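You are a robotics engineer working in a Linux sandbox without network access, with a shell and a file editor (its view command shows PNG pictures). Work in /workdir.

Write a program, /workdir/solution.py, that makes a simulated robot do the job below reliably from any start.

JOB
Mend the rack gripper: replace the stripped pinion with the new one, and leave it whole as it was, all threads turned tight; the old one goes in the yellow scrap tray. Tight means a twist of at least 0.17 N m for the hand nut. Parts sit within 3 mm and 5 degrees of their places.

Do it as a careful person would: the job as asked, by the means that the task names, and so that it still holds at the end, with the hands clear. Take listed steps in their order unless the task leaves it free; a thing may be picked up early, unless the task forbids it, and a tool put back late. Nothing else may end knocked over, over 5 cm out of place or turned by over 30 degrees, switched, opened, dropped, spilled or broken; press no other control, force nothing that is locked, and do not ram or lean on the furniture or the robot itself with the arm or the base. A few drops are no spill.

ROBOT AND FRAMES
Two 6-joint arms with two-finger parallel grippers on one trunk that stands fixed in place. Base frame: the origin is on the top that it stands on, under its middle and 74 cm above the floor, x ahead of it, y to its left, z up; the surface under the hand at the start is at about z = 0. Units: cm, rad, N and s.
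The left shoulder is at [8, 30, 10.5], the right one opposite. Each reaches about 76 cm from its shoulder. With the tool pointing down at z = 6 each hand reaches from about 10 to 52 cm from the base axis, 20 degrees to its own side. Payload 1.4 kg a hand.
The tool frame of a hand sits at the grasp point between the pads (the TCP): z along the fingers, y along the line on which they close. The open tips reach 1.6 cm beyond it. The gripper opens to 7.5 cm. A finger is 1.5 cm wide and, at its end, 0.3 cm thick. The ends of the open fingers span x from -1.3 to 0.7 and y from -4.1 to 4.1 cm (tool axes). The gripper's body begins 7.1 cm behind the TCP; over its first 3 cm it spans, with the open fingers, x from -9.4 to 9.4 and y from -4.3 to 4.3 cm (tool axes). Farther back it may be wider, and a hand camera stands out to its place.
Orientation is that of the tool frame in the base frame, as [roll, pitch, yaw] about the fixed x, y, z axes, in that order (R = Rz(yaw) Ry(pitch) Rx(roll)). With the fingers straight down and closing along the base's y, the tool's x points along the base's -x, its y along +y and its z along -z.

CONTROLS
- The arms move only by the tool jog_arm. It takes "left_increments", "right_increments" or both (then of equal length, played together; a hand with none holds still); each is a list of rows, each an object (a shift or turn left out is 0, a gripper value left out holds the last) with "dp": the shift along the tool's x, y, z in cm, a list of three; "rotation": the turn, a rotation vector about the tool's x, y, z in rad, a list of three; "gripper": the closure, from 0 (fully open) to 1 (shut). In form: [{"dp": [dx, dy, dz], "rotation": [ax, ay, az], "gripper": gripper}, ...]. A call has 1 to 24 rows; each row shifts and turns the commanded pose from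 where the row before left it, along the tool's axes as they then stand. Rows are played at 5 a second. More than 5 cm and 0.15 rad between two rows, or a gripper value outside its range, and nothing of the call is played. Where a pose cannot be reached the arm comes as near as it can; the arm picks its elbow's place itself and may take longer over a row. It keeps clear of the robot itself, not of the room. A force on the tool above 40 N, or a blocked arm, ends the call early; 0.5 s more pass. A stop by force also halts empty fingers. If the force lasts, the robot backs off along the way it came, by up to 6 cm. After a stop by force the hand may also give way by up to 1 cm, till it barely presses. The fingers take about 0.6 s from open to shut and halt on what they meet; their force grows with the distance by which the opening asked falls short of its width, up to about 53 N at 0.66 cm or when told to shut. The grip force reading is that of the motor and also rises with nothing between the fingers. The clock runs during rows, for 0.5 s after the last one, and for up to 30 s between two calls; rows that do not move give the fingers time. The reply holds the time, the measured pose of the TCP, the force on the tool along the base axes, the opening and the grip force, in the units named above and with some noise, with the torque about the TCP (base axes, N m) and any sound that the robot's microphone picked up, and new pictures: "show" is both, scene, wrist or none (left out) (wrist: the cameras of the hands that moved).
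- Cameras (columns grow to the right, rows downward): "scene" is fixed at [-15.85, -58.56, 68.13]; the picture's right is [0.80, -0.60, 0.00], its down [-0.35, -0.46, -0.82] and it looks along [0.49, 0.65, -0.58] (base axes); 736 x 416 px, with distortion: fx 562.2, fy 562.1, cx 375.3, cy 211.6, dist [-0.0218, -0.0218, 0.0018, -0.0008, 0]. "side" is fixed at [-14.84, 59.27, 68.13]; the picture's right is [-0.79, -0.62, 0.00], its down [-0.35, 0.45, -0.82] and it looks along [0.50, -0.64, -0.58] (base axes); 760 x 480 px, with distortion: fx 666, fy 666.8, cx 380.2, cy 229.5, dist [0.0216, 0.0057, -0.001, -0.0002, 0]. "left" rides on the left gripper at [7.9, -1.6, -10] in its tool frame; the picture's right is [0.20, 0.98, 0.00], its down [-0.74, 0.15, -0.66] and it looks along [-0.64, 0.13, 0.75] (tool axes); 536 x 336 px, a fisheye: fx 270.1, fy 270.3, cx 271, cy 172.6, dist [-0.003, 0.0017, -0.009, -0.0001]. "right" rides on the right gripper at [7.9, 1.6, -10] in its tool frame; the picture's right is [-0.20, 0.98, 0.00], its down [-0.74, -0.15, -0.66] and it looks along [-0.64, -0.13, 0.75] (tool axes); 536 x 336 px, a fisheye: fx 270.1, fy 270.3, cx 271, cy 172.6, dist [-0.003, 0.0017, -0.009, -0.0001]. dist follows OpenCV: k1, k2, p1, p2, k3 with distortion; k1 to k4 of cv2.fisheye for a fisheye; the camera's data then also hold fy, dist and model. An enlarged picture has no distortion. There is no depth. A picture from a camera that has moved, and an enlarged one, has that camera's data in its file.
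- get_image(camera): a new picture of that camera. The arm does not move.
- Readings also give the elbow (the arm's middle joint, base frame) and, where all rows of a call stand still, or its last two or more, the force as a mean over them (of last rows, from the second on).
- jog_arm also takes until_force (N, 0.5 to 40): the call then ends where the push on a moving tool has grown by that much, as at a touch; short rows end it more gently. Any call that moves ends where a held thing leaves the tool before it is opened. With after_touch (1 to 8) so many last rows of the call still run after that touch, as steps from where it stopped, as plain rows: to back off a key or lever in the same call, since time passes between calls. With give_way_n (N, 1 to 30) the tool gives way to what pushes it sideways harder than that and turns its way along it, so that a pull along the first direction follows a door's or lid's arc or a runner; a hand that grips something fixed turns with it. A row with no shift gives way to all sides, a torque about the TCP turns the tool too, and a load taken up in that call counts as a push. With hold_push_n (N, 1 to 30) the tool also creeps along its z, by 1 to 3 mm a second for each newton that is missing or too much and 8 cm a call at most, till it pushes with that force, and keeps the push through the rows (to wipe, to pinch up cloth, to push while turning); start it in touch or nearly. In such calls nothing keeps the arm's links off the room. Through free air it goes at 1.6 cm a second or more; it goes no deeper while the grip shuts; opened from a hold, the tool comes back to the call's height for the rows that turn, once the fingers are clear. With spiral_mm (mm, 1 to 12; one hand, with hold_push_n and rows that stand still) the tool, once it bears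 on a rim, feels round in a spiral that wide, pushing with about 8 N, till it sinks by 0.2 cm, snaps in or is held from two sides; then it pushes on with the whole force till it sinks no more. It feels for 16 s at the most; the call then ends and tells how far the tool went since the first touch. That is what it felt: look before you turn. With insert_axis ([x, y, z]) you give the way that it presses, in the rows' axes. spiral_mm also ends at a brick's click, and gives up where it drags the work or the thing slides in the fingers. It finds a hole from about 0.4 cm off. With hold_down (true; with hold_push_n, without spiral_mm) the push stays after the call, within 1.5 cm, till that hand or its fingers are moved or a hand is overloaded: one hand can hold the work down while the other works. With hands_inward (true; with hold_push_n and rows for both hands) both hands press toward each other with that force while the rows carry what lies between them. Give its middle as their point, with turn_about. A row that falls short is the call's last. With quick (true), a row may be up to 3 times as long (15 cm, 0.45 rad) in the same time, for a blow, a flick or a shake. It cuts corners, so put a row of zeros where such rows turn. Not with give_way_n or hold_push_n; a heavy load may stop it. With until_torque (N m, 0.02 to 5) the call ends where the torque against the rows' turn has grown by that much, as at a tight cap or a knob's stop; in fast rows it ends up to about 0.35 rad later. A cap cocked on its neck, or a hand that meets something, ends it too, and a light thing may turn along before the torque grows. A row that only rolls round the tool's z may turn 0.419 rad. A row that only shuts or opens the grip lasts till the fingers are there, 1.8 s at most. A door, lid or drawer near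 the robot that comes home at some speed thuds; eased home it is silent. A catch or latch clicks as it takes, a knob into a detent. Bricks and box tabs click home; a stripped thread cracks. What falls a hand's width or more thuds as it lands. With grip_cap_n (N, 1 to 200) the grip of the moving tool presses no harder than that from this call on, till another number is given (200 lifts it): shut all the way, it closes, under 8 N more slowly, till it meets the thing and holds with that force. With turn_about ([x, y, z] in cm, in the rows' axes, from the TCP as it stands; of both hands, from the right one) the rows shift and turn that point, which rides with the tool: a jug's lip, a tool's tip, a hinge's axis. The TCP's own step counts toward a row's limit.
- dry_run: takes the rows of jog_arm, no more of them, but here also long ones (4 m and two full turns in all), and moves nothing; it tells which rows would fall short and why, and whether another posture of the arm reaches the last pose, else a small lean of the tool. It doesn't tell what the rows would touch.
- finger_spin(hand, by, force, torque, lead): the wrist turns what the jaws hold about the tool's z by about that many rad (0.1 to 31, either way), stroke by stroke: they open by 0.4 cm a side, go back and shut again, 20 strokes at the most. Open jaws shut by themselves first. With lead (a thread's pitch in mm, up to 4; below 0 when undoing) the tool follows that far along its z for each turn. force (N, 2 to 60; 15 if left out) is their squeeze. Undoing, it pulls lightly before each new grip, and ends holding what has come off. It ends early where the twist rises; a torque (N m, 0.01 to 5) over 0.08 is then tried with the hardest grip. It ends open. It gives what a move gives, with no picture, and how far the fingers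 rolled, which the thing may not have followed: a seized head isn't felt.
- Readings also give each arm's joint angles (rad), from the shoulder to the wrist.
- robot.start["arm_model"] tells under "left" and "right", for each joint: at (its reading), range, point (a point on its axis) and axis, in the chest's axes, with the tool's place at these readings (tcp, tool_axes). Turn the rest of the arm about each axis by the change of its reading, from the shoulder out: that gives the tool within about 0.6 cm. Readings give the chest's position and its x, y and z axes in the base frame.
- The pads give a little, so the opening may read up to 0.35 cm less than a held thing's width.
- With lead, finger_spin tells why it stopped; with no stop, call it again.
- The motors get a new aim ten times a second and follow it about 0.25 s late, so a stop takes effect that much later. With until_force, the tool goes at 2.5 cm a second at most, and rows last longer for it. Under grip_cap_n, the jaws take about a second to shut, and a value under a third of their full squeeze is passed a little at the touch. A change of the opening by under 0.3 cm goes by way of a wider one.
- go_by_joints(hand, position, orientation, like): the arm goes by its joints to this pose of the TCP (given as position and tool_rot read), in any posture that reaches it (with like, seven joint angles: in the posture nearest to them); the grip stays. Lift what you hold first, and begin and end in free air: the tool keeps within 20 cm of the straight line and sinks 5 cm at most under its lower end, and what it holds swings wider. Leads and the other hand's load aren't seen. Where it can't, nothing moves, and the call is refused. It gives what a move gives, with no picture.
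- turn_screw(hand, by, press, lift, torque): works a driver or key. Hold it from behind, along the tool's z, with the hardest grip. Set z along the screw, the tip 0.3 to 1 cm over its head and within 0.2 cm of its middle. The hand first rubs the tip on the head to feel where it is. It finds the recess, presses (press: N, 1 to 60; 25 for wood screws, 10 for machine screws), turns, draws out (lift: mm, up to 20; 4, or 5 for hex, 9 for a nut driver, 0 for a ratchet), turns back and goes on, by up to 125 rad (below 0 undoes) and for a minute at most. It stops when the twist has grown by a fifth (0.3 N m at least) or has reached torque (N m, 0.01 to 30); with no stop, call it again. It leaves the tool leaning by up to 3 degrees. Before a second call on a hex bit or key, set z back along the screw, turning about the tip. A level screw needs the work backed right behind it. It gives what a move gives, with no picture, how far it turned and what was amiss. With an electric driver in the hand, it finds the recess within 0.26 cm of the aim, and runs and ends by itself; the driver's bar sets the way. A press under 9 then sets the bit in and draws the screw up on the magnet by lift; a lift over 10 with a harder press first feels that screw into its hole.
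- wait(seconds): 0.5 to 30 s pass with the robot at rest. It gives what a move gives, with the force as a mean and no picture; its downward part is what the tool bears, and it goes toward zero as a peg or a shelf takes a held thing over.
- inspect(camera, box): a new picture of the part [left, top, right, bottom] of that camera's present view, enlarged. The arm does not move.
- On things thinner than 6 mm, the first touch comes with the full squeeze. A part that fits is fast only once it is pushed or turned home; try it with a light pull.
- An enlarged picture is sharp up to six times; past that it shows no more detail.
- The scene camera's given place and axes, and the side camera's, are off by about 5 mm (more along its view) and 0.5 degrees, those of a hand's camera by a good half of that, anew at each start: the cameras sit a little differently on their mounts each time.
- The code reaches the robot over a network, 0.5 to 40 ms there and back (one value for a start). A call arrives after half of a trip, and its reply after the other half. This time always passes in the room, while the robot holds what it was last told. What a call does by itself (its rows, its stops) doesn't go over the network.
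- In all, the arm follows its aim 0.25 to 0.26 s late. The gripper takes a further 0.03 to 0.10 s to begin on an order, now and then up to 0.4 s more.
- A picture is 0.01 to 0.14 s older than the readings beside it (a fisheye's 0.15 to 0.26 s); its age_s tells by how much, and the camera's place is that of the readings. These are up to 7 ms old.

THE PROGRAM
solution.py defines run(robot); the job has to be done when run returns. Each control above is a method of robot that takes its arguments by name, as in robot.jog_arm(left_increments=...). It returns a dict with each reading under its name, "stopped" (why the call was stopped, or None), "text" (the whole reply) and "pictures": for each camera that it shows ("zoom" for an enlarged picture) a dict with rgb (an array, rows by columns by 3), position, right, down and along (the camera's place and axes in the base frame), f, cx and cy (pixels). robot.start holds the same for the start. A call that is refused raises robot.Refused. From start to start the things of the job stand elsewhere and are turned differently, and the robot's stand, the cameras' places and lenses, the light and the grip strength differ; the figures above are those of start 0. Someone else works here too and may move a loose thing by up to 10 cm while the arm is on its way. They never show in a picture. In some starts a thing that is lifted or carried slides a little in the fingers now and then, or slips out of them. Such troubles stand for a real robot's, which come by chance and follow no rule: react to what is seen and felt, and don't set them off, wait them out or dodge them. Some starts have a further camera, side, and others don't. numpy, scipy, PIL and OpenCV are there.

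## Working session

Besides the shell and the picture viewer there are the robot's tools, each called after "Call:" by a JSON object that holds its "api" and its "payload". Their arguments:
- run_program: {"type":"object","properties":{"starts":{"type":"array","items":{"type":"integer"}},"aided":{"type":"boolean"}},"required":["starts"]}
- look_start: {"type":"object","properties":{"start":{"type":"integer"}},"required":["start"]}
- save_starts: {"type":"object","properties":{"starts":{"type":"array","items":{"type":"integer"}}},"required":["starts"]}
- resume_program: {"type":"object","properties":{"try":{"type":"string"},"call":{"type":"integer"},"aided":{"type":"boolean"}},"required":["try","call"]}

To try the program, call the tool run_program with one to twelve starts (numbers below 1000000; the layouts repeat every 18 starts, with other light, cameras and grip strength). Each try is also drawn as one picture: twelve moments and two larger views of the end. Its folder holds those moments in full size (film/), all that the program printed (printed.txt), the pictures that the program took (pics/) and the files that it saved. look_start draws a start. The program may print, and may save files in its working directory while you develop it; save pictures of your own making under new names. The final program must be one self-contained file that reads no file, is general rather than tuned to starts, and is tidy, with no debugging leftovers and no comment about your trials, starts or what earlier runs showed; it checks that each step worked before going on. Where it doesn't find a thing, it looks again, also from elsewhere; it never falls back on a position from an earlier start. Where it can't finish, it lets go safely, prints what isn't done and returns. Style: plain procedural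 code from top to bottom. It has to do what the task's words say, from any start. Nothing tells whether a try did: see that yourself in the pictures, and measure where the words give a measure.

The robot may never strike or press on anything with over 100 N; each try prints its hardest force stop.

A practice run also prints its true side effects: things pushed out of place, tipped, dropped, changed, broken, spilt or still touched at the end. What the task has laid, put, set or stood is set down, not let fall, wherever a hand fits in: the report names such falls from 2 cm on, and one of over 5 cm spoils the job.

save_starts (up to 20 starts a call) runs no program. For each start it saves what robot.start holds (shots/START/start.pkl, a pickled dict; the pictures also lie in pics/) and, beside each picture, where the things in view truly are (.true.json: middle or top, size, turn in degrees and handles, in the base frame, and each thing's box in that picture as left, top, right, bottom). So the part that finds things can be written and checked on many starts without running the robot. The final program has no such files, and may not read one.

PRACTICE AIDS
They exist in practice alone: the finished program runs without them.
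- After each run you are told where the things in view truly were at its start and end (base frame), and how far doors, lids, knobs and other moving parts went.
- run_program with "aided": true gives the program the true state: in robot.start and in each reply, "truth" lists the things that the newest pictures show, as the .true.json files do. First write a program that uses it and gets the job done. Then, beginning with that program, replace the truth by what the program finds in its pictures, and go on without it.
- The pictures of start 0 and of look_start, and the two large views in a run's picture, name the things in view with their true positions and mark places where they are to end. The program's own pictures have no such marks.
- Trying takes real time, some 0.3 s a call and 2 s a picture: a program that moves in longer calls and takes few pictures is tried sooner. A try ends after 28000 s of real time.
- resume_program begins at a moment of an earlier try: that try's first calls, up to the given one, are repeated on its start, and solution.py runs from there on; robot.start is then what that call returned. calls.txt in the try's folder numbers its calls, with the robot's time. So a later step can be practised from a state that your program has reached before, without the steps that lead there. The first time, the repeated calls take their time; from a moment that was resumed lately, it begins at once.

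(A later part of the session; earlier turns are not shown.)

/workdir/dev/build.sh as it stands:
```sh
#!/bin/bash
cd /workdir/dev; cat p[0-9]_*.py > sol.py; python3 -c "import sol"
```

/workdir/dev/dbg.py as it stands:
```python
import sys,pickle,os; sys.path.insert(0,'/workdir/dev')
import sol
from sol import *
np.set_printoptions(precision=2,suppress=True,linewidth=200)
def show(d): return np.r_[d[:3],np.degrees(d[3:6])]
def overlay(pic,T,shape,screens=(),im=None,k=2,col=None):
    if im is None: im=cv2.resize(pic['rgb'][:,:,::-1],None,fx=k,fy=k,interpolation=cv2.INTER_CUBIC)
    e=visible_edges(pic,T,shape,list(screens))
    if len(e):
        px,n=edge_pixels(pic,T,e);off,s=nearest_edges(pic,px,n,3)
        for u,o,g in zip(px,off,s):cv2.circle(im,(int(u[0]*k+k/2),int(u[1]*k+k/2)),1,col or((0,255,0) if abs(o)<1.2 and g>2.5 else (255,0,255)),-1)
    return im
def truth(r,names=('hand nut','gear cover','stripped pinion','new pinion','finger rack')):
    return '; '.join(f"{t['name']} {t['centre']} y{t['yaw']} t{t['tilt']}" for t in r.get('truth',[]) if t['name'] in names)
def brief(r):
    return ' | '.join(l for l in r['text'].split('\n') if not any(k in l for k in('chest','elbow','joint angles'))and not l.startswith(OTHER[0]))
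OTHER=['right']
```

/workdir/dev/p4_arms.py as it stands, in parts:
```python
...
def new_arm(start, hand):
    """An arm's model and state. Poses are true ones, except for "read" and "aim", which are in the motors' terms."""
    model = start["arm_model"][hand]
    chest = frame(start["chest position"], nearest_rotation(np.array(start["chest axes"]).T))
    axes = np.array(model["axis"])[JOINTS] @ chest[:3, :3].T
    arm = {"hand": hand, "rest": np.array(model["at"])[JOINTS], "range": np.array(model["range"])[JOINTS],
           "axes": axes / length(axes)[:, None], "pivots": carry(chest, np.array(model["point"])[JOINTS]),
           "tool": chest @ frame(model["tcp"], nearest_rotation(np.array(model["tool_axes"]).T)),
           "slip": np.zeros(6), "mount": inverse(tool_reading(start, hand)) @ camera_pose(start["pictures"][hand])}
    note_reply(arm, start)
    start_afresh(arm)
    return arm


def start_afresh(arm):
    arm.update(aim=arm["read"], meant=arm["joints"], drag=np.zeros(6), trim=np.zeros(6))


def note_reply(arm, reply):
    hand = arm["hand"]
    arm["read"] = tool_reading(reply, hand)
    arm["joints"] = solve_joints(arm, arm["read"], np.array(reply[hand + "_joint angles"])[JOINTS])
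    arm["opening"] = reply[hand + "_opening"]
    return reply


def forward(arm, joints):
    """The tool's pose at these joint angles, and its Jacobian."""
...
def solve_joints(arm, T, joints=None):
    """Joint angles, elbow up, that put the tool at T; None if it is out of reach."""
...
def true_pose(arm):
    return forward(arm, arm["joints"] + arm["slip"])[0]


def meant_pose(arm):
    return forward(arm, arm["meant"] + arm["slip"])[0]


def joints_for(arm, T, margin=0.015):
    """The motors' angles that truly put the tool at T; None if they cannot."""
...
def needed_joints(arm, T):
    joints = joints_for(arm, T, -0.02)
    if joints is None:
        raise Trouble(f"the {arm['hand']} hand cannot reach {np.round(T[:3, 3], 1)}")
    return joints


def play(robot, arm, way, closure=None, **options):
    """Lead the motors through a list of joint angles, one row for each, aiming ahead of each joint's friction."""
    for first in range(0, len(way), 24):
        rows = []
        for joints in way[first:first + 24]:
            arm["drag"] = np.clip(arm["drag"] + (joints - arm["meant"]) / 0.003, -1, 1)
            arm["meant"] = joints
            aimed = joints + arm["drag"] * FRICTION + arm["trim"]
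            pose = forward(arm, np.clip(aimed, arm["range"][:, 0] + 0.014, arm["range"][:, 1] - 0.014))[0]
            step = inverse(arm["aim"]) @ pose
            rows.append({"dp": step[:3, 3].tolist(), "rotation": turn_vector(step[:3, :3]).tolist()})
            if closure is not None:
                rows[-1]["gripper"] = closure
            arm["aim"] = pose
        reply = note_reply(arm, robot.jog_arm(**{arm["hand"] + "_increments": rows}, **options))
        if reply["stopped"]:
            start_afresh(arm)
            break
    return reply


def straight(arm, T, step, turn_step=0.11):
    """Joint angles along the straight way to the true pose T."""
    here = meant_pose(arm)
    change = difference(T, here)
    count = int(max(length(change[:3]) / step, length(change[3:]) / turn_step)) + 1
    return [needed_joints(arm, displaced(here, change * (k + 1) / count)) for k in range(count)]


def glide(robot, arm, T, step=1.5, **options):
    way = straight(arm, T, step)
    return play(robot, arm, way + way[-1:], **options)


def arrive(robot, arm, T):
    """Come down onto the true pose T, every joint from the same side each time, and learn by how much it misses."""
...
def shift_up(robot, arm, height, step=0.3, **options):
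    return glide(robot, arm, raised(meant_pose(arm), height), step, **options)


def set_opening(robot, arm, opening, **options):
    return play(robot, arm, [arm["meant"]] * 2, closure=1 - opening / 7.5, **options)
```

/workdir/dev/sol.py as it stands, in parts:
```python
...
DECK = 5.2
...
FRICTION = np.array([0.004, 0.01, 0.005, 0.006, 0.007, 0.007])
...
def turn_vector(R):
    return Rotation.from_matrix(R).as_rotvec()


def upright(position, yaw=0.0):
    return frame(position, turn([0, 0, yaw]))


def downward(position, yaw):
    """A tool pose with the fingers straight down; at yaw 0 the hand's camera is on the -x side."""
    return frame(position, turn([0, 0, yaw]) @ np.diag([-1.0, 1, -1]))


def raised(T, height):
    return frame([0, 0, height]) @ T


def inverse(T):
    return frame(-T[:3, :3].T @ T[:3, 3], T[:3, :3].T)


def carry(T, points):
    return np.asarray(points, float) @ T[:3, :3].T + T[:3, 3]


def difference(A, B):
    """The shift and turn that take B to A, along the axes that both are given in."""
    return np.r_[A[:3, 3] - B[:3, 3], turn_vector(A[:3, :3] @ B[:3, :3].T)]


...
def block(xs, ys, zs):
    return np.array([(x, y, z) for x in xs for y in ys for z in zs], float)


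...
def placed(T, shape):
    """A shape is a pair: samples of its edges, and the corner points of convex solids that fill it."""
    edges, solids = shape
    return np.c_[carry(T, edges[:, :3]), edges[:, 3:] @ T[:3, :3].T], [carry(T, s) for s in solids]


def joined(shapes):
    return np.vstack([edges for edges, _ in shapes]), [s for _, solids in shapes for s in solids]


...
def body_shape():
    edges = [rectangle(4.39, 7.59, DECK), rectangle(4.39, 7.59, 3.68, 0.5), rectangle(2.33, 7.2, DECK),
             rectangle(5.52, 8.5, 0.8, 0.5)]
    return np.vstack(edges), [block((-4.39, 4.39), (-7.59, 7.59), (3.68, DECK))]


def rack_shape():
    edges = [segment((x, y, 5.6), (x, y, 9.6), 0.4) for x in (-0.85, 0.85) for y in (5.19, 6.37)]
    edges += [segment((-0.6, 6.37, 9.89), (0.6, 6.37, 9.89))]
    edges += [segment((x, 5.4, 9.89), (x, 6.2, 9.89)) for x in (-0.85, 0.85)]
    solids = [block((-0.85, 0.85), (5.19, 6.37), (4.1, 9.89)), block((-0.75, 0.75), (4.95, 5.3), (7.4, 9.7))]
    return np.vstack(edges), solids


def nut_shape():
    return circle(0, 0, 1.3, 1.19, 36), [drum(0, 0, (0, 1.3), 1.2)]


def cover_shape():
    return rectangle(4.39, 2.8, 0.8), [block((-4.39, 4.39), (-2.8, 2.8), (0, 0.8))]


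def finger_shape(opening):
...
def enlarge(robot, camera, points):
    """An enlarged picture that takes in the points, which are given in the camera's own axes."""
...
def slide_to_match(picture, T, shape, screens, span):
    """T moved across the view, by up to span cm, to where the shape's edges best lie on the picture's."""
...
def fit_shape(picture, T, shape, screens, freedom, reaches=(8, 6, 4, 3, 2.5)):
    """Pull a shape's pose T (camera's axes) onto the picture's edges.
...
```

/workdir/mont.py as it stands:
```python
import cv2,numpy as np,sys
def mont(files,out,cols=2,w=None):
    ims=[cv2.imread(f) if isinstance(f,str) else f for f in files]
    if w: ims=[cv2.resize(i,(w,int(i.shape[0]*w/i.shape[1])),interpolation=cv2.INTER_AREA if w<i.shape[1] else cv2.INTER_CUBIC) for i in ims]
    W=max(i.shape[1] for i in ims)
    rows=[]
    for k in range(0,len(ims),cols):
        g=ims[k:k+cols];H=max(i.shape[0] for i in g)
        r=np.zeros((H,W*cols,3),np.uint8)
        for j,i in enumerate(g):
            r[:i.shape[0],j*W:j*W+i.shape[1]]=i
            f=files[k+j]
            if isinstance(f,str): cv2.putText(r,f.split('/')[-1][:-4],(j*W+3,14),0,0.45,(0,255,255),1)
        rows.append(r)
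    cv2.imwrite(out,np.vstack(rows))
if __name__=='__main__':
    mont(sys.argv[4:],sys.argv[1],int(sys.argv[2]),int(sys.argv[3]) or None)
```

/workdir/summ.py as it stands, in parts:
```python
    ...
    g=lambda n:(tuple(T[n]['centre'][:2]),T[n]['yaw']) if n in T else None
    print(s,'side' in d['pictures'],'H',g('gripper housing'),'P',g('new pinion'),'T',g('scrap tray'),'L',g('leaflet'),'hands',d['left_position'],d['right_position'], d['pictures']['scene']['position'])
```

View /workdir/v/a.png

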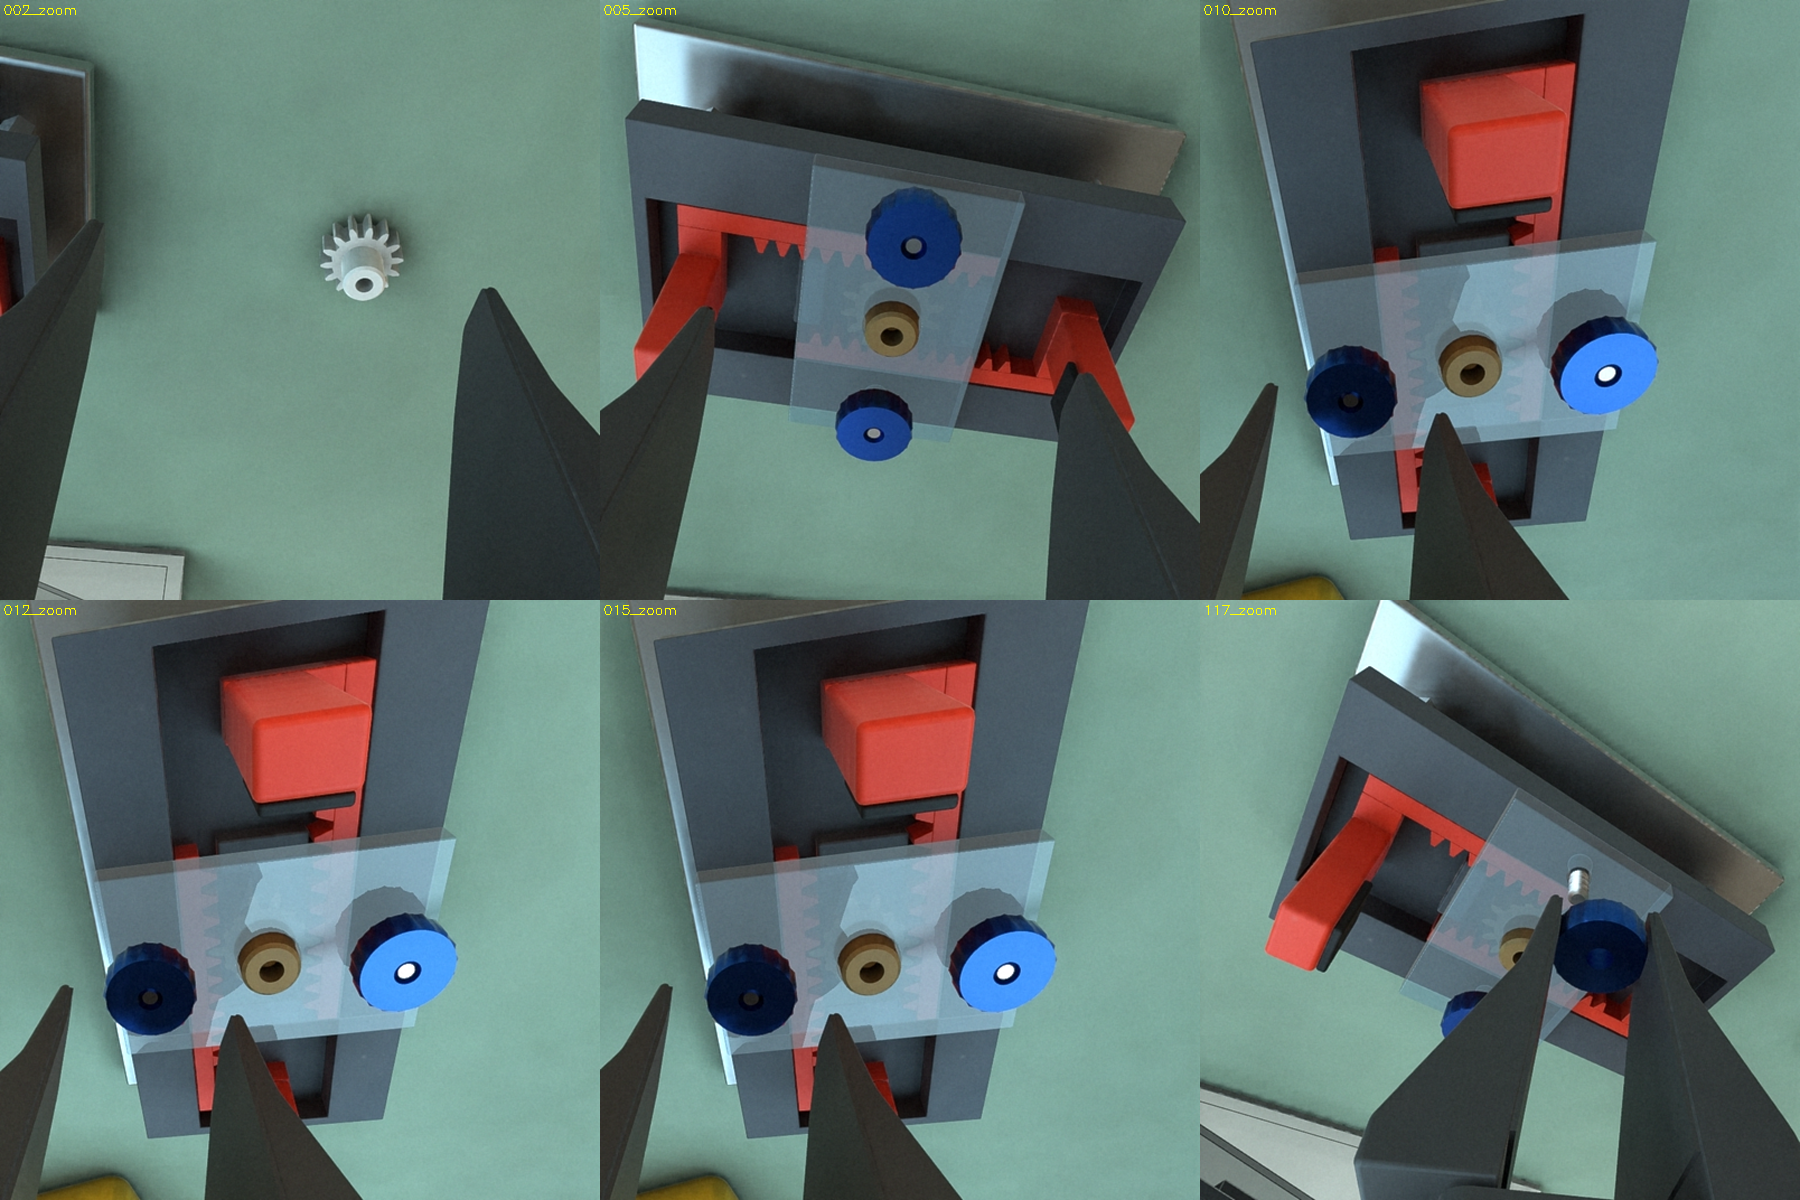

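```bash
cd /workdir && python3 - <<'E'
import re
s=open('dev/p4_arms.py').read()
old=s[s.index('def play('):s.index('def straight(')]
new='''def play(robot, arm, way, opening=None, **options):
    """Lead the motors through a list of joint angles, one row for each, aiming ahead of each joint's friction.

    With an opening, the fingers go to it first.
    """
    rows = [] if opening is None else [{"gripper": 1 - opening / 7.5}]
    for joints in way:
        arm["drag"] = np.clip(arm["drag"] + (joints - arm["meant"]) / 0.003, -1, 1)
        arm["meant"] = joints
        aimed = joints + arm["drag"] * FRICTION + arm["trim"]
        pose = forward(arm, np.clip(aimed, arm["range"][:, 0] + 0.014, arm["range"][:, 1] - 0.014))[0]
        step = inverse(arm["aim"]) @ pose
        rows.append({"dp": step[:3, 3].tolist(), "rotation": turn_vector(step[:3, :3]).tolist()})
        arm["aim"] = pose
    for first in range(0, len(rows), 24):
        reply = note_reply(arm, robot.jog_arm(**{arm["hand"] + "_increments": rows[first:first + 24]}, **options))
        if reply["stopped"]:
            start_afresh(arm)
            break
    return reply


'''
s=s.replace(old,new)
s=s.replace('''    return play(robot, arm, [arm["meant"]] * 2, closure=1 - opening / 7.5, **options)''','''    return play(robot, arm, [], opening, **options)''')
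open('dev/p4_arms.py','w').write(s)
E
bash dev/build.sh
cat > dev/exp.py <<'E'
from dbg import *
import time
def calibrate(robot,arm):
    shape=finger_shape(7.5);T=inverse(arm['mount'])
    pic=enlarge(robot,arm['hand'],carry(T,block((0.7,),(-4.6,4.6),(2.5,-2))))
    T=slide_to_match(pic,T,(shape[0],[]),[],0.9)
    T,q=fit_shape(pic,T,(shape[0],[]),[],[.4,.4,.4,.006,.006,.006],(14,10,8,5,3,2.5))
    print('mount',q,show(difference(inverse(T),arm['mount'])));arm['mount']=inverse(T)
def look(robot,arm,H,shape,span=0,save=None):
    cam=true_pose(arm)@arm['mount'];T=inverse(cam)@H
    pic=enlarge(robot,arm['hand'],carry(T,block((-4.5,4.5),(-7,7),(4,8))))
    screens=placed(inverse(arm['mount']),finger_shape(arm['opening']))[1]
    if span:T=slide_to_match(pic,T,shape,screens,span)
    T,q=fit_shape(pic,T,shape,screens,[1,1,1,.06,.06,.06],(14,12,10,8,6,4,3,2.5) if span else (8,6,4,3,2.5))
    tool=H@inverse(T)@inverse(arm['mount']);print('look %.2f'%q,show(difference(tool,true_pose(arm))))
    arm['slip']=solve_joints(arm,tool)-arm['joints']
    if save: pickle.dump((pic,T,arm['mount'],arm['opening']),open(save+'.pkl','wb'))
    return pic
def closeup(robot,arm,H,pts,name):
    T=inverse(true_pose(arm)@arm['mount'])@H
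    pic=enlarge(robot,arm['hand'],carry(T,pts));pickle.dump((pic,T,arm['mount'],arm['opening']),open(name+'.pkl','wb'))
def yaw_range(arm,p):
    d=p[:2]-arm['pivots'][0][:2];b=np.arctan2(d[1],d[0])
    ok=[y for y in b+np.arange(-2.4,2.4,.05) if joints_for(arm,downward(p,y),.05) is not None]
    return ok[0],ok[-1]
def arc(arm,p,a,b,rise,step=.36):
    n=int(abs(b-a)/step)+2
    s=np.r_[0.35,np.ones(n-2),0.35];s=np.cumsum(s)/s.sum()
    return [needed_joints(arm,downward(p+[0,0,rise*k],a+(b-a)*k)) for k in s]
def rep(arm,n,r,names=()):
    h=arm['hand']
    print(n,r['clock'],'%.0f'%(time.time()-T0),r['stopped'],show(difference(true_pose(arm),meant_pose(arm))),r[h+'_force'],r[h+'_moment'][2],r[h+'_opening'],r[h+'_grasp_force'],[l for l in r['text'].split('\n') if 'sound' in l or 'hear' in l],truth(r,names))
T0=time.time()
BARE=[body_shape(),rack_shape(),placed(upright([0,0,0],np.pi),rack_shape())]
COVER=placed(upright([0,0,DECK]),cover_shape())
def NUT(s):return placed(upright([s*3.3,0,6]),nut_shape())
E
cat > solution.py <<'E'
import sys; sys.path.insert(0,'/workdir/dev')
from exp import *
def run(robot):
    T={t['name']:t for t in robot.start['truth']}
    H=upright(T['gripper housing']['centre'][:2]+[0]);h=H[:3,3]
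    arm=new_arm(robot.start,'left')
    shape=joined(BARE+[COVER,NUT(-1),NUT(1)])
    glide(robot,arm,downward([22,20,13.5],0),3);calibrate(robot,arm)
    arrive(robot,arm,downward(h+[-3,0,13.5],0));look(robot,arm,H,shape,3)
    for s,park in((-1,[18,14]),(1,[18,19])):
        S=h+[s*3.3,0,0];z=7.85
        a,b=yaw_range(arm,S+[0,0,9]);print('range',a,b)
        set_opening(robot,arm,3.5)
        glide(robot,arm,downward(S+[0,0,13],0),2)
        G=downward(S+[0,0,9.6],0)
        for i in range(2):
            arrive(robot,arm,G);look(robot,arm,H,shape)
        rep(arm,'down',play(robot,arm,straight(arm,downward(S+[0,0,z],0),.6)+arc(arm,S+[0,0,z],0,a,0),quick=True))
        for k in range(16):
            rise=.1*(b-a)/2/np.pi
            r=play(robot,arm,arc(arm,S+[0,0,z],a,b,rise),1.5,quick=True);z+=rise
            rep(arm,'turn%d'%k,r);print('     ',[(t['centre'],t['yaw']) for t in r['truth'] if t['name']=='hand nut' and abs(t['centre'][0]-S[0])<1])
            if z>7.85+.5:
                z0=true_pose(arm)[2,3];r=shift_up(robot,arm,.6);up=true_pose(arm)[2,3]-z0;print('   pull',round(up,2),r['left_force'])
                if up>.35:break
                shift_up(robot,arm,-.6)
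            r=play(robot,arm,arc(arm,S+[0,0,z],b,a,0),3.5,quick=True);rep(arm,'back',r)
            arm['trim']=arm['trim']+.5*(arm['meant']-arm['joints'])
        rep(arm,'up',shift_up(robot,arm,1.5,.5))
        play(robot,arm,arc(arm,meant_pose(arm)[:3,3],b,0,0),quick=True)
        shape=joined(BARE+[COVER]+([NUT(1)] if s<0 else []))
        look(robot,arm,H,shape,save='nutheld%d'%s)
        closeup(robot,arm,H,block((s*3.3-1.6,s*3.3+1.6),(-1.6,1.6),(6,9.6)),'nutclose%d'%s)
        glide(robot,arm,downward(S+[0,0,13],0),2)
        glide(robot,arm,downward(park+[13],0),3)
        glide(robot,arm,downward(park+[3],0),2.5)
        rep(arm,'set',glide(robot,arm,downward(park+[1.55],0),.3))
        rep(arm,'open',set_opening(robot,arm,3.5),('hand nut',))
        shift_up(robot,arm,2.5,1);closeup(robot,arm,upright(park+[0]),block((-1.6,1.6),(-1.6,1.6),(0,1.4)),'nutpark%d'%s)
        glide(robot,arm,downward(park+[13],0),3)
    pickle.dump((arm,H),open('state.pkl','wb'))
E
```

```text
(no output)
```

Call:
{"api": "run_program", "payload": {"starts": [13], "aided": true}}

```text
start 13: the program ran to its end; ended at 191 s after 86 calls; force stops 0; side effects: none; picture: runs/009_start13/film.png
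truly, at the start (base frame, cm): finger rack middle [29.7, 6.8, 7.0], turned -90.0 degrees; finger rack middle [28.3, 3.2, 7.0], turned 90.0 degrees; new pinion middle [29.1, 23.7, 1.2], turned -11.0 degrees; gear cover middle [29.0, 5.0, 5.6], turned -90.0 degrees; hand nut middle [25.7, 5.0, 6.6], turned -90.0 degrees; hand nut middle [32.3, 5.0, 6.6], turned -90.0 degrees; stripped pinion middle [29.0, 5.0, 5.3], turned -90.0 degrees; yellow scrap tray top [18.9, -17.3, 0.4], turned -75.0 degrees; scrap tray middle [18.9, -17.3, 1.5], turned -75.0 degrees; gripper housing middle [29.0, 5.0, 3.6], turned -90.0 degrees; parts bin middle [62.0, -47.0, 6.3], turned -94.0 degrees; leaflet middle [62.6, -2.1, 13.3], turned -88.0 degrees; steel parts dish middle [63.0, 55.0, 2.1], turned -90.0 degrees
truly, at the end (base frame, cm): finger rack middle [29.7, 6.8, 7.0], turned -90.0 degrees; finger rack middle [28.3, 3.2, 7.0], turned 90.0 degrees; new pinion middle [29.1, 23.7, 1.2], turned -11.0 degrees; gear cover middle [29.0, 5.0, 5.6], turned -90.0 degrees; hand nut middle [17.9, 14.0, 0.7], turned -159.0 degrees; hand nut middle [17.7, 18.9, 0.7], turned 34.0 degrees; stripped pinion middle [29.0, 4.9, 5.3], turned -90.0 degrees; yellow scrap tray top [18.9, -17.3, 0.4], turned -75.0 degrees; gripper housing middle [29.0, 5.0, 3.6], turned -90.0 degrees; scrap tray middle [18.9, -17.3, 1.5], turned -75.0 degrees; parts bin middle [62.0, -47.0, 6.3], turned -94.0 degrees; leaflet middle [62.6, -2.1, 13.3], turned -88.0 degrees

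back 111.2 203 None [-0.03 -0.11  0.09 -0.2   0.19  0.08] [1.5, -1.6, 0.5] 0.04 3.53 0.0 [] 
turn1 114.7 214 None [-0.11 -0.13 -0.05  0.12  0.17 -1.13] [0.2, -0.5, 1.4] -0.05 2.35 45.9 [] 
      [([32.3, 5.0, 6.7], 20.0)]
back 118.2 218 None [-0.01  0.01  0.08 -0.1   0.1   0.26] [0.9, -1.3, 0.4] 0.04 3.53 0.1 [] 
turn2 121.8 228 None [-0.14 -0.18 -0.04  0.17  0.15 -0.96] [0.5, -0.4, 0.5] -0.07 2.38 47.1 [] 
      [([32.3, 5.0, 6.8], -103.0)]
back 125.3 230 None [-0.02  0.04 -0.03 -0.03  0.07 -0.03] [0.9, -1.5, 0.1] 0.03 3.47 0.2 [] 
turn3 128.8 240 None [-0.15 -0.16 -0.11 -0.16 -0.14 -0.32] [3.7, -2.1, 0.9] -0.05 2.3 46.2 [] 
      [([32.3, 5.0, 6.9], 136.0)]
back 132.5 243 None [ 0.08 -0.12  0.04 -0.12 -0.02 -0.08] [2.2, -2.3, -0.1] 0.01 3.5 0.0 [] 
turn4 136.1 256 None [-0.17 -0.21 -0.07  0.08  0.05 -0.96] [1.8, -1.6, -1.3] -0.05 2.24 54.8 [] 
      [([32.3, 5.0, 6.9], 10.0)]
back 139.6 259 None [-0.09 -0.01 -0.01 -0.23 -0.06 -0.14] [1.7, -2.2, 1.3] 0.02 3.53 0.0 [] 
turn5 143.2 267 None [-0.05 -0.02 -0.12  0.27  0.08 -1.01] [3.0, -1.9, -0.3] -0.09 2.35 45.9 [] 
      [([32.3, 5.0, 7.0], -114.0)]
back 146.7 269 None [ 0.05  0.03 -0.04  0.14  0.13  0.08] [1.2, -2.0, 0.9] 0.06 3.56 0.0 [] 
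turn6 150.4 278 None [-0.16 -0.22 -0.14 -0.03  0.08 -0.84] [1.0, -0.6, 2.5] -0.06 2.38 46.8 [] 
      [([32.3, 5.0, 7.1], 124.0)]
back 154.1 282 None [-0.05 -0.03  0.01 -0.14  0.03 -0.03] [0.6, -1.9, 0.7] 0.05 3.47 0.1 [] 
turn7 157.6 290 None [-0.1  -0.09 -0.1   0.12 -0.02 -0.72] [1.4, -0.4, 0.3] -0.08 2.3 45.4 [] 
      [([32.3, 5.0, 7.1], 2.0)]
   pull 0.03 [-1.2, 0.3, -5.1]
back 163.3 298 None [-0.02  0.13  0.02 -0.17 -0.22 -0.02] [1.8, -2.6, 0.3] 0.0 3.47 0.0 [] 
turn8 166.9 307 None [-0.13 -0.25 -0.11  0.    0.24 -0.62] [0.1, 0.2, 0.6] -0.07 2.24 54.3 [] 
      [([32.3, 5.0, 7.2], -125.0)]
   pull 0.02 [0.4, -0.7, -4.0]
back 172.9 315 None [-0.11 -0.12 -0.01  0.1   0.23 -0.04] [0.6, -1.0, 0.2] 0.06 3.53 0.2 [] 
turn9 176.4 322 None [-0.08 -0.02 -0.06 -0.11  0.27 -0.33] [2.5, -3.0, 1.1] -0.04 2.35 45.3 [] 
      [([32.3, 5.0, 7.3], 113.0)]
   pull 0.44 [-0.4, 0.7, -0.4]
up 179.1 326 None [-0.21  0.05 -0.22  0.03  0.41 -0.11] [-0.3, 1.0, -1.4] -0.02 2.35 46.3 [] 
look 0.81 [ 0.12  0.09  0.02 -0.06 -0.33  2.08]
set 187.2 338 None [-0.15  0.07  0.04  0.28  0.23  0.14] [-0.6, -0.1, 4.1] 0.04 2.35 45.7 [] 
open 188.1 339 None [-0.16  0.11 -0.05  0.42  0.41 -0.15] [0.2, 0.1, 1.4] 0.06 3.56 0.0 [] hand nut [17.9, 14.0, 0.7] y-159.0 t0; hand nut [17.7, 18.9, 0.7] y34.0 t0
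```

```bash
cd /workdir; cat runs/009_start13/printed.txt | cut -c1-170 | head -70
```

```text
mount 0.9512195121951219 [ 0.15  0.28 -0.24 -0.02 -0.27  0.14]
look 0.88 [-0.21 -0.37 -0.23  0.85 -2.16 -1.13]
range -3.0038041259996433 1.1961958740003418
look 0.85 [ 0.07  0.07  0.03 -0.03 -0.28  0.01]
look 0.86 [ 0.   -0.02 -0.01  0.02  0.06  0.03]
down 16.7 21 None [ 0.1   0.06  0.03 -0.04 -0.52  0.27] [-0.6, -0.4, 0.2] 0.02 3.5 0.1 [] 
turn0 20.2 32 None [-0.1  -0.13 -0.1   0.06 -0.26 -0.67] [1.7, -2.2, 0.3] -0.04 2.35 47.9 [] 
      [([25.7, 5.0, 6.7], 149.0)]
back 23.8 36 None [ 0.18 -0.05  0.05  0.01 -0.4   0.09] [-0.2, -1.4, -0.6] 0.0 3.44 0.1 [] 
turn1 27.3 47 None [-0.11 -0.19 -0.08 -0.1  -0.2  -0.67] [1.0, -0.9, 2.3] -0.06 2.35 50.5 [] 
      [([25.7, 5.0, 6.7], 30.0)]
back 30.8 53 None [-0.07  0.05  0.02 -0.06 -0.35  0.09] [0.4, -0.7, 0.2] 0.02 3.47 0.0 [] 
turn2 34.5 65 None [-0.09 -0.03 -0.16  0.2   0.06 -0.79] [2.6, -1.8, 0.8] -0.05 2.21 55.3 [] 
      [([25.7, 5.0, 6.8], -90.0)]
back 38.0 70 None [-0.    0.02  0.05  0.2  -0.09  0.25] [1.5, -3.0, -0.2] 0.06 3.53 0.1 [] 
turn3 41.8 80 None [-0.12 -0.07 -0.14 -0.1  -0.2  -0.73] [-0.4, -0.1, -0.9] -0.06 2.35 46.8 [] 
      [([25.7, 5.0, 6.9], 149.0)]
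back 45.3 85 None [-0.03 -0.02  0.06  0.05 -0.11 -0.14] [1.1, -2.2, 1.4] 0.05 3.44 0.1 [] 
turn4 48.8 94 None [-0.03 -0.02 -0.11 -0.06 -0.31 -1.12] [0.7, -0.7, 1.2] -0.04 2.35 50.3 [] 
      [([25.7, 5.0, 6.9], 29.0)]
back 52.4 98 None [ 0.1  -0.02  0.02 -0.07 -0.12 -0.02] [-0.5, -0.2, 0.0] 0.0 3.47 0.1 [] 
turn5 55.9 108 None [-0.1  -0.15 -0.12 -0.46 -0.17 -0.5 ] [1.1, -2.0, 1.7] -0.07 2.24 55.5 [] 
      [([25.7, 5.0, 7.0], -90.0)]
back 59.4 113 None [-0.07 -0.02  0.   -0.11  0.1  -0.03] [0.2, -1.8, 0.7] 0.01 3.53 0.1 [] 
turn6 63.0 122 None [-0.09 -0.06 -0.16  0.06  0.13 -1.08] [0.2, -1.0, 0.0] -0.09 2.35 46.3 [] 
      [([25.7, 5.0, 7.1], 149.0)]
back 66.5 126 None [ 0.    0.04  0.02 -0.04 -0.    0.2 ] [0.9, -3.3, 0.4] 0.01 3.44 0.1 [] 
turn7 70.0 134 None [-0.08 -0.07 -0.15  0.02 -0.1  -1.13] [2.7, -2.6, -0.2] -0.07 2.35 51.1 [] 
      [([25.7, 5.0, 7.1], 29.0)]
   pull 0.01 [0.4, -0.5, -6.1]
back 75.7 144 None [ 0.1  -0.03  0.07 -0.07 -0.12 -0.14] [0.5, -4.1, 0.8] 0.06 3.47 0.1 [] 
turn8 79.2 154 None [-0.13 -0.19 -0.1  -0.01 -0.12 -0.61] [0.8, -1.8, 1.2] -0.07 2.24 55.3 [] 
      [([25.7, 5.0, 7.2], -90.0)]
   pull 0.4 [-0.5, -0.1, -2.1]
up 81.9 158 None [-0.31  0.07 -0.2   0.33  0.42 -0.29] [0.5, -0.5, -0.5] -0.02 2.24 55.0 [] 
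look 0.84 [ 0.22  0.11 -0.03 -0.13  0.03  1.4 ]
set 89.3 173 None [-0.05  0.05  0.12  0.14  0.12  0.07] [0.4, -0.3, 3.3] 0.04 2.24 55.6 [] 
open 90.3 174 None [-0.07  0.09  0.07  0.27  0.23 -0.1 ] [0.0, 0.3, 1.4] 0.02 3.53 0.0 [] hand nut [17.9, 14.0, 0.7] y-159.0 t0; hand nut [32.3, 5.0, 6.6] y-90.0 t0
range -2.8104617900931537 1.3395382099068316
look 0.80 [-0.1  -0.04 -0.04 -0.02  0.96 -1.62]
look 0.83 [-0.1  -0.01  0.05 -0.02 -0.53 -0.11]
down 104.1 190 None [ 0.02 -0.1   0.08 -0.06  0.18  0.08] [1.1, -1.5, 1.0] 0.05 3.53 0.0 [] 
turn0 107.6 200 None [-0.16 -0.18  0.01 -0.11  0.27 -0.62] [1.9, -1.5, 0.7] -0.03 2.24 54.3 [] 
      [([32.3, 5.0, 6.7], 145.0)]
back 111.2 203 None [-0.03 -0.11  0.09 -0.2   0.19  0.08] [1.5, -1.6, 0.5] 0.04 3.53 0.0 [] 
turn1 114.7 214 None [-0.11 -0.13 -0.05  0.12  0.17 -1.13] [0.2, -0.5, 1.4] -0.05 2.35 45.9 [] 
      [([32.3, 5.0, 6.7], 20.0)]
back 118.2 218 None [-0.01  0.01  0.08 -0.1   0.1   0.26] [0.9, -1.3, 0.4] 0.04 3.53 0.1 [] 
turn2 121.8 228 None [-0.14 -0.18 -0.04  0.17  0.15 -0.96] [0.5, -0.4, 0.5] -0.07 2.38 47.1 [] 
      [([32.3, 5.0, 6.8], -103.0)]
back 125.3 230 None [-0.02  0.04 -0.03 -0.03  0.07 -0.03] [0.9, -1.5, 0.1] 0.03 3.47 0.2 [] 
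turn3 128.8 240 None [-0.15 -0.16 -0.11 -0.16 -0.14 -0.32] [3.7, -2.1, 0.9] -0.05 2.3 46.2 [] 
      [([32.3, 5.0, 6.9], 136.0)]
back 132.5 243 None [ 0.08 -0.12  0.04 -0.12 -0.02 -0.08] [2.2, -2.3, -0.1] 0.01 3.5 0.0 [] 
turn4 136.1 256 None [-0.17 -0.21 -0.07  0.08  0.05 -0.96] [1.8, -1.6, -1.3] -0.05 2.24 54.8 [] 
      [([32.3, 5.0, 6.9], 10.0)]
back 139.6 259 None [-0.09 -0.01 -0.01 -0.23 -0.06 -0.14] [1.7, -2.2, 1.3] 0.02 3.53 0.0 [] 
turn5 143.2 267 None [-0.05 -0.02 -0.12  0.27  0.08 -1.01] [3.0, -1.9, -0.3] -0.09 2.35 45.9 [] 
      [([32.3, 5.0, 7.0], -114.0)]
back 146.7 269 None [ 0.05  0.03 -0.04  0.14  0.13  0.08] [1.2, -2.0, 0.9] 0.06 3.56 0.0 [] 
turn6 150.4 278 None [-0.16 -0.22 -0.14 -0.03  0.08 -0.84] [1.0, -0.6, 2.5] -0.06 2.38 46.8 [] 
      [([32.3, 5.0, 7.1], 124.0)]
back 154.1 282 None [-0.05 -0.03  0.01 -0.14  0.03 -0.03] [0.6, -1.9, 0.7] 0.05 3.47 0.1 [] 
turn7 157.6 290 None [-0.1  -0.09 -0.1   0.12 -0.02 -0.72] [1.4, -0.4, 0.3] -0.08 2.3 45.4 [] 
      [([32.3, 5.0, 7.1], 2.0)]
   pull 0.03 [-1.2, 0.3, -5.1]
back 163.3 298 None [-0.02  0.13  0.02 -0.17 -0.22 -0.02] [1.8, -2.6, 0.3] 0.0 3.47 0.0 [] 
turn8 166.9 307 None [-0.13 -0.25 -0.11  0.    0.24 -0.62] [0.1, 0.2, 0.6] -0.07 2.24 54.3 [] 
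      [([32.3, 5.0, 7.2], -125.0)]
   pull 0.02 [0.4, -0.7, -4.0]
```

```bash
cd /workdir && ls runs runs/009_start13 runs/009_start13/pics && tail -n 3 runs/009_start13/calls.txt && python3 - <<'E'
import pickle,cv2
for n in ['nutheld-1','nutclose-1','nutpark-1','nutheld1','nutclose1','nutpark1']:
    p=pickle.load(open(f'runs/009_start13/{n}.pkl','rb'))[0]
    cv2.imwrite(f'v/z_{n}.png',p['rgb'][:,:,::-1])
E
python3 mont.py v/a.png 3 560 v/z_nutheld-1.png v/z_nutclose-1.png v/z_nutpark-1.png v/z_nutheld1.png v/z_nutclose1.png v/z_nutpark1.png
```

```text
runs:
002_start1
003_start4
004_start13
005_start13
006_start13
006_start6
007_start13
008_start13
009_start13

runs/009_start13:
calls.txt
film
film.png
nutclose-1.pkl
nutclose1.pkl
nutheld-1.pkl
nutheld1.pkl
nutpark-1.pkl
nutpark1.pkl
pics
printed.txt
solution.py
state.pkl

runs/009_start13/pics:
000_left.json
000_left.png
000_right.json
000_right.png
000_scene.json
000_scene.png
000_side.json
000_side.png
002_zoom.json
002_zoom.png
005_zoom.json
005_zoom.png
009_zoom.json
009_zoom.png
012_zoom.json
012_zoom.png
046_zoom.json
046_zoom.png
047_zoom.json
047_zoom.png
055_zoom.json
055_zoom.png
062_zoom.json
062_zoom.png
064_zoom.json
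064_zoom.png
102_zoom.json
102_zoom.png
103_zoom.json
103_zoom.png
111_zoom.json
111_zoom.png
84 189.4 s jog_arm
85 189.4 s inspect
86 190.8 s jog_arm
```

View /workdir/v/a.png

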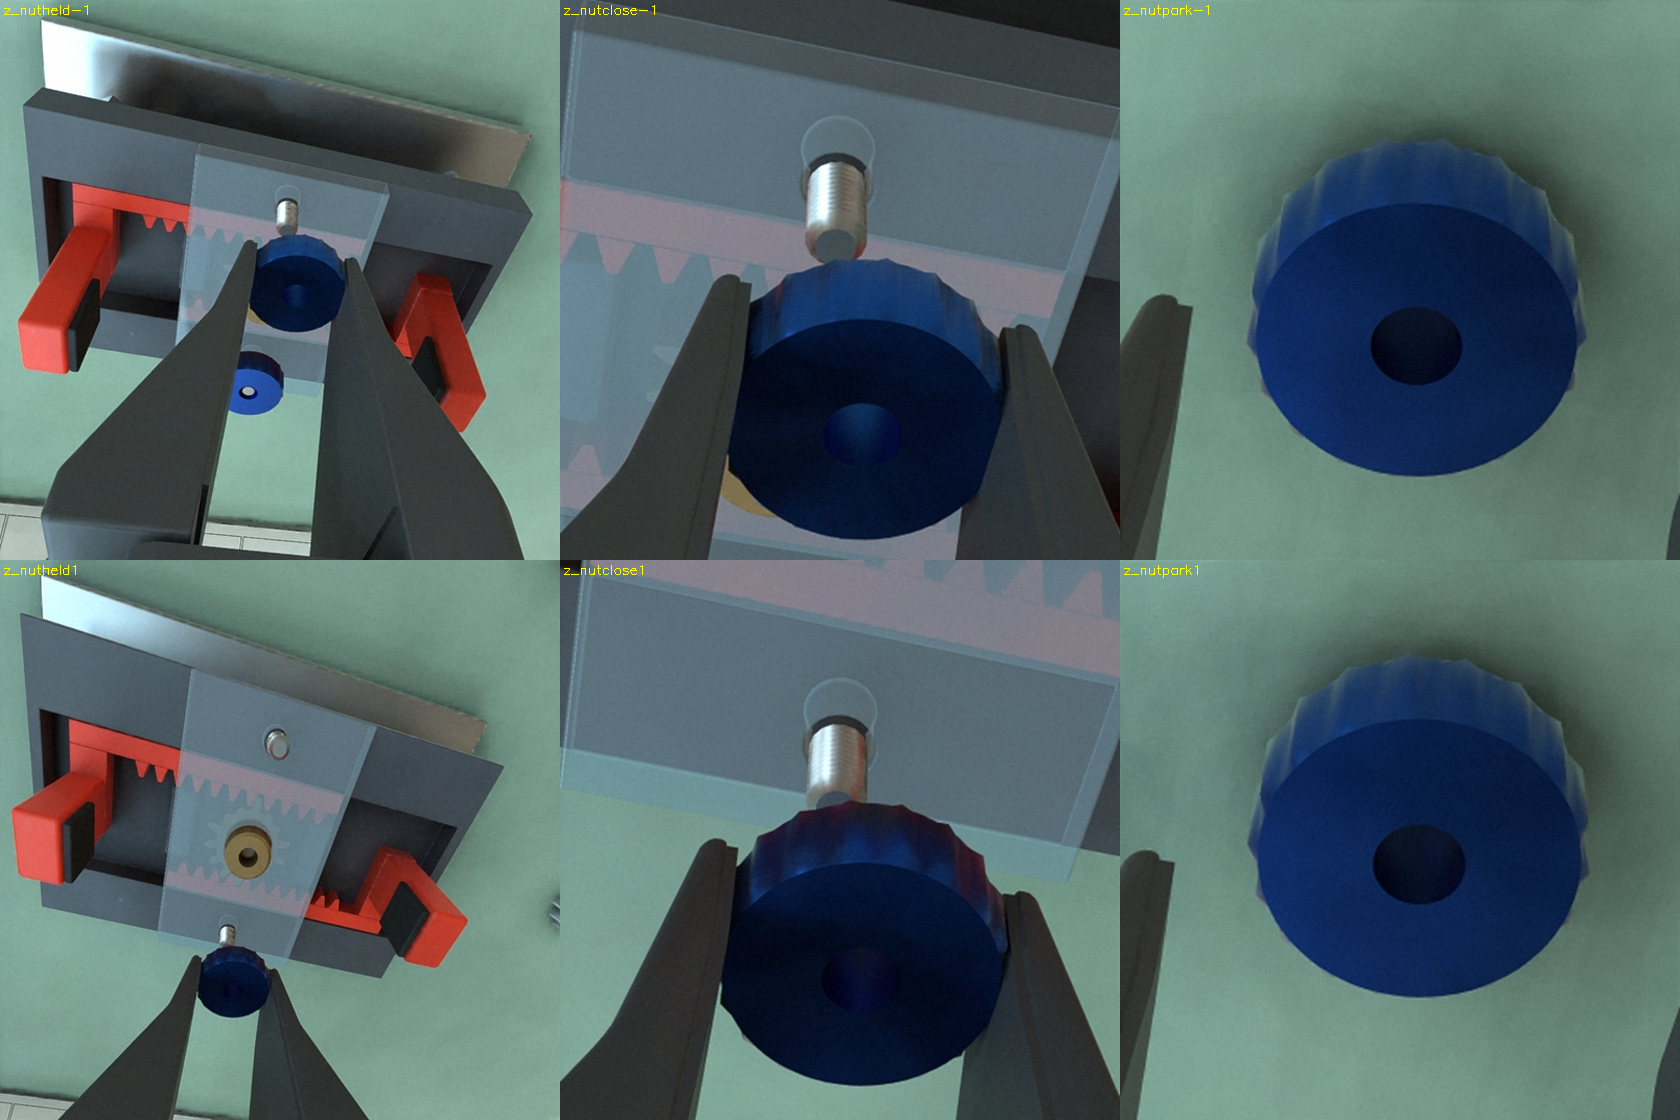

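```bash
cd /workdir && cat > solution.py <<'E'
import sys; sys.path.insert(0,'/workdir/dev')
from exp import *
def run(robot):
    arm,H=pickle.load(open('/workdir/runs/009_start13/state.pkl','rb'));h=H[:3,3]
    r=robot.get_image(camera='left');robot.start['pictures']={'left':r['pictures']['left']}
    shape=joined(BARE+[COVER])
    set_opening(robot,arm,6.5)
    glide(robot,arm,downward(h+[0,0,13],0),3)
    G=downward(h+[0,0,9.6],0)
    for i in range(2):
        arrive(robot,arm,raised(G,2.5-2.5*i));look(robot,arm,H,shape,save='cov%d'%i)
    rep(arm,'down',arrive(robot,arm,downward(h+[0,0,6.95],0)));look(robot,arm,H,shape,save='cov2')
    rep(arm,'grip',set_opening(robot,arm,4.8),('gear cover','finger rack'))
    rep(arm,'lift',shift_up(robot,arm,2.6,.5),('gear cover','finger rack'));look(robot,arm,H,joined(BARE),save='cov3')
    glide(robot,arm,downward(h+[0,0,13],0),2)
    park=[19,25.5]
    glide(robot,arm,downward(park+[13],0),3)
    glide(robot,arm,downward(park+[3],0),2.5)
    rep(arm,'set',glide(robot,arm,downward(park+[1.5],0),.3))
    rep(arm,'open',set_opening(robot,arm,6.6),('gear cover',))
    shift_up(robot,arm,3,1);closeup(robot,arm,upright(park+[0]),block((-5,5),(-3.5,3.5),(0,1)),'covpark')
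    glide(robot,arm,downward(park+[13],0),3)
    set_opening(robot,arm,3.2)
    shape=joined(BARE)
    glide(robot,arm,downward(h+[3,0,13],0),3)
    for k,(dx,dy,z,yaw) in enumerate(((5,0,12,0),(0,0,11,0),(0,-3,13,-1.5),(0,0,9.6,0))):
        arrive(robot,arm,downward(h+[dx,dy,z],yaw));look(robot,arm,H,shape,save='in%d'%k)
        closeup(robot,arm,H,block((-2.4,2.4),(-2.4,2.4),(4,6.5)),'inclose%d'%k)
    rep(arm,'down',arrive(robot,arm,downward(h+[0,0,7.1],0)))
    rep(arm,'grip',set_opening(robot,arm,.9),('stripped pinion','finger rack'))
    rep(arm,'lift',shift_up(robot,arm,3,.4),('stripped pinion','finger rack'));look(robot,arm,H,shape,save='old')
    closeup(robot,arm,H,block((-2.4,2.4),(-2.4,2.4),(4,9.5)),'oldclose')
    glide(robot,arm,downward(h+[0,0,13.5],0),2)
    park=[16,6]
    glide(robot,arm,downward(park+[13.5],0),3)
    glide(robot,arm,downward(park+[4.5],0),2.5)
    rep(arm,'set',glide(robot,arm,downward(park+[2.8],0),.3))
    rep(arm,'open',set_opening(robot,arm,3.2),('stripped pinion',))
    shift_up(robot,arm,3,1);closeup(robot,arm,upright(park+[0]),block((-2,2),(-2,2),(0,2.4)),'oldpark')
    glide(robot,arm,downward(park+[13.5],0),3)
    glide(robot,arm,downward(h+[3,0,13],0),3)
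    for k,(dx,dy,z,yaw) in enumerate(((5,0,12,0),(0,0,11,0),(0,-3,13,-1.5))):
        arrive(robot,arm,downward(h+[dx,dy,z],yaw));look(robot,arm,H,shape,save='empty%d'%k)
        closeup(robot,arm,H,block((-2.4,2.4),(-2.4,2.4),(4,6.5)),'emptyclose%d'%k)
    P=np.array([29.1,23.7,0])
    glide(robot,arm,downward(P+[0,0,13.5],0),3)
    for k,(dx,z,yaw) in enumerate(((5,8,0),(0,6,-1.5),(0,6,0))):
        arrive(robot,arm,downward(P+[dx,0,z],yaw));closeup(robot,arm,upright(P),block((-2,2),(-2,2),(0,2.4)),'new%d'%k)
    pickle.dump((arm,H),open('state.pkl','wb'))
E
```

```text
(no output)
```

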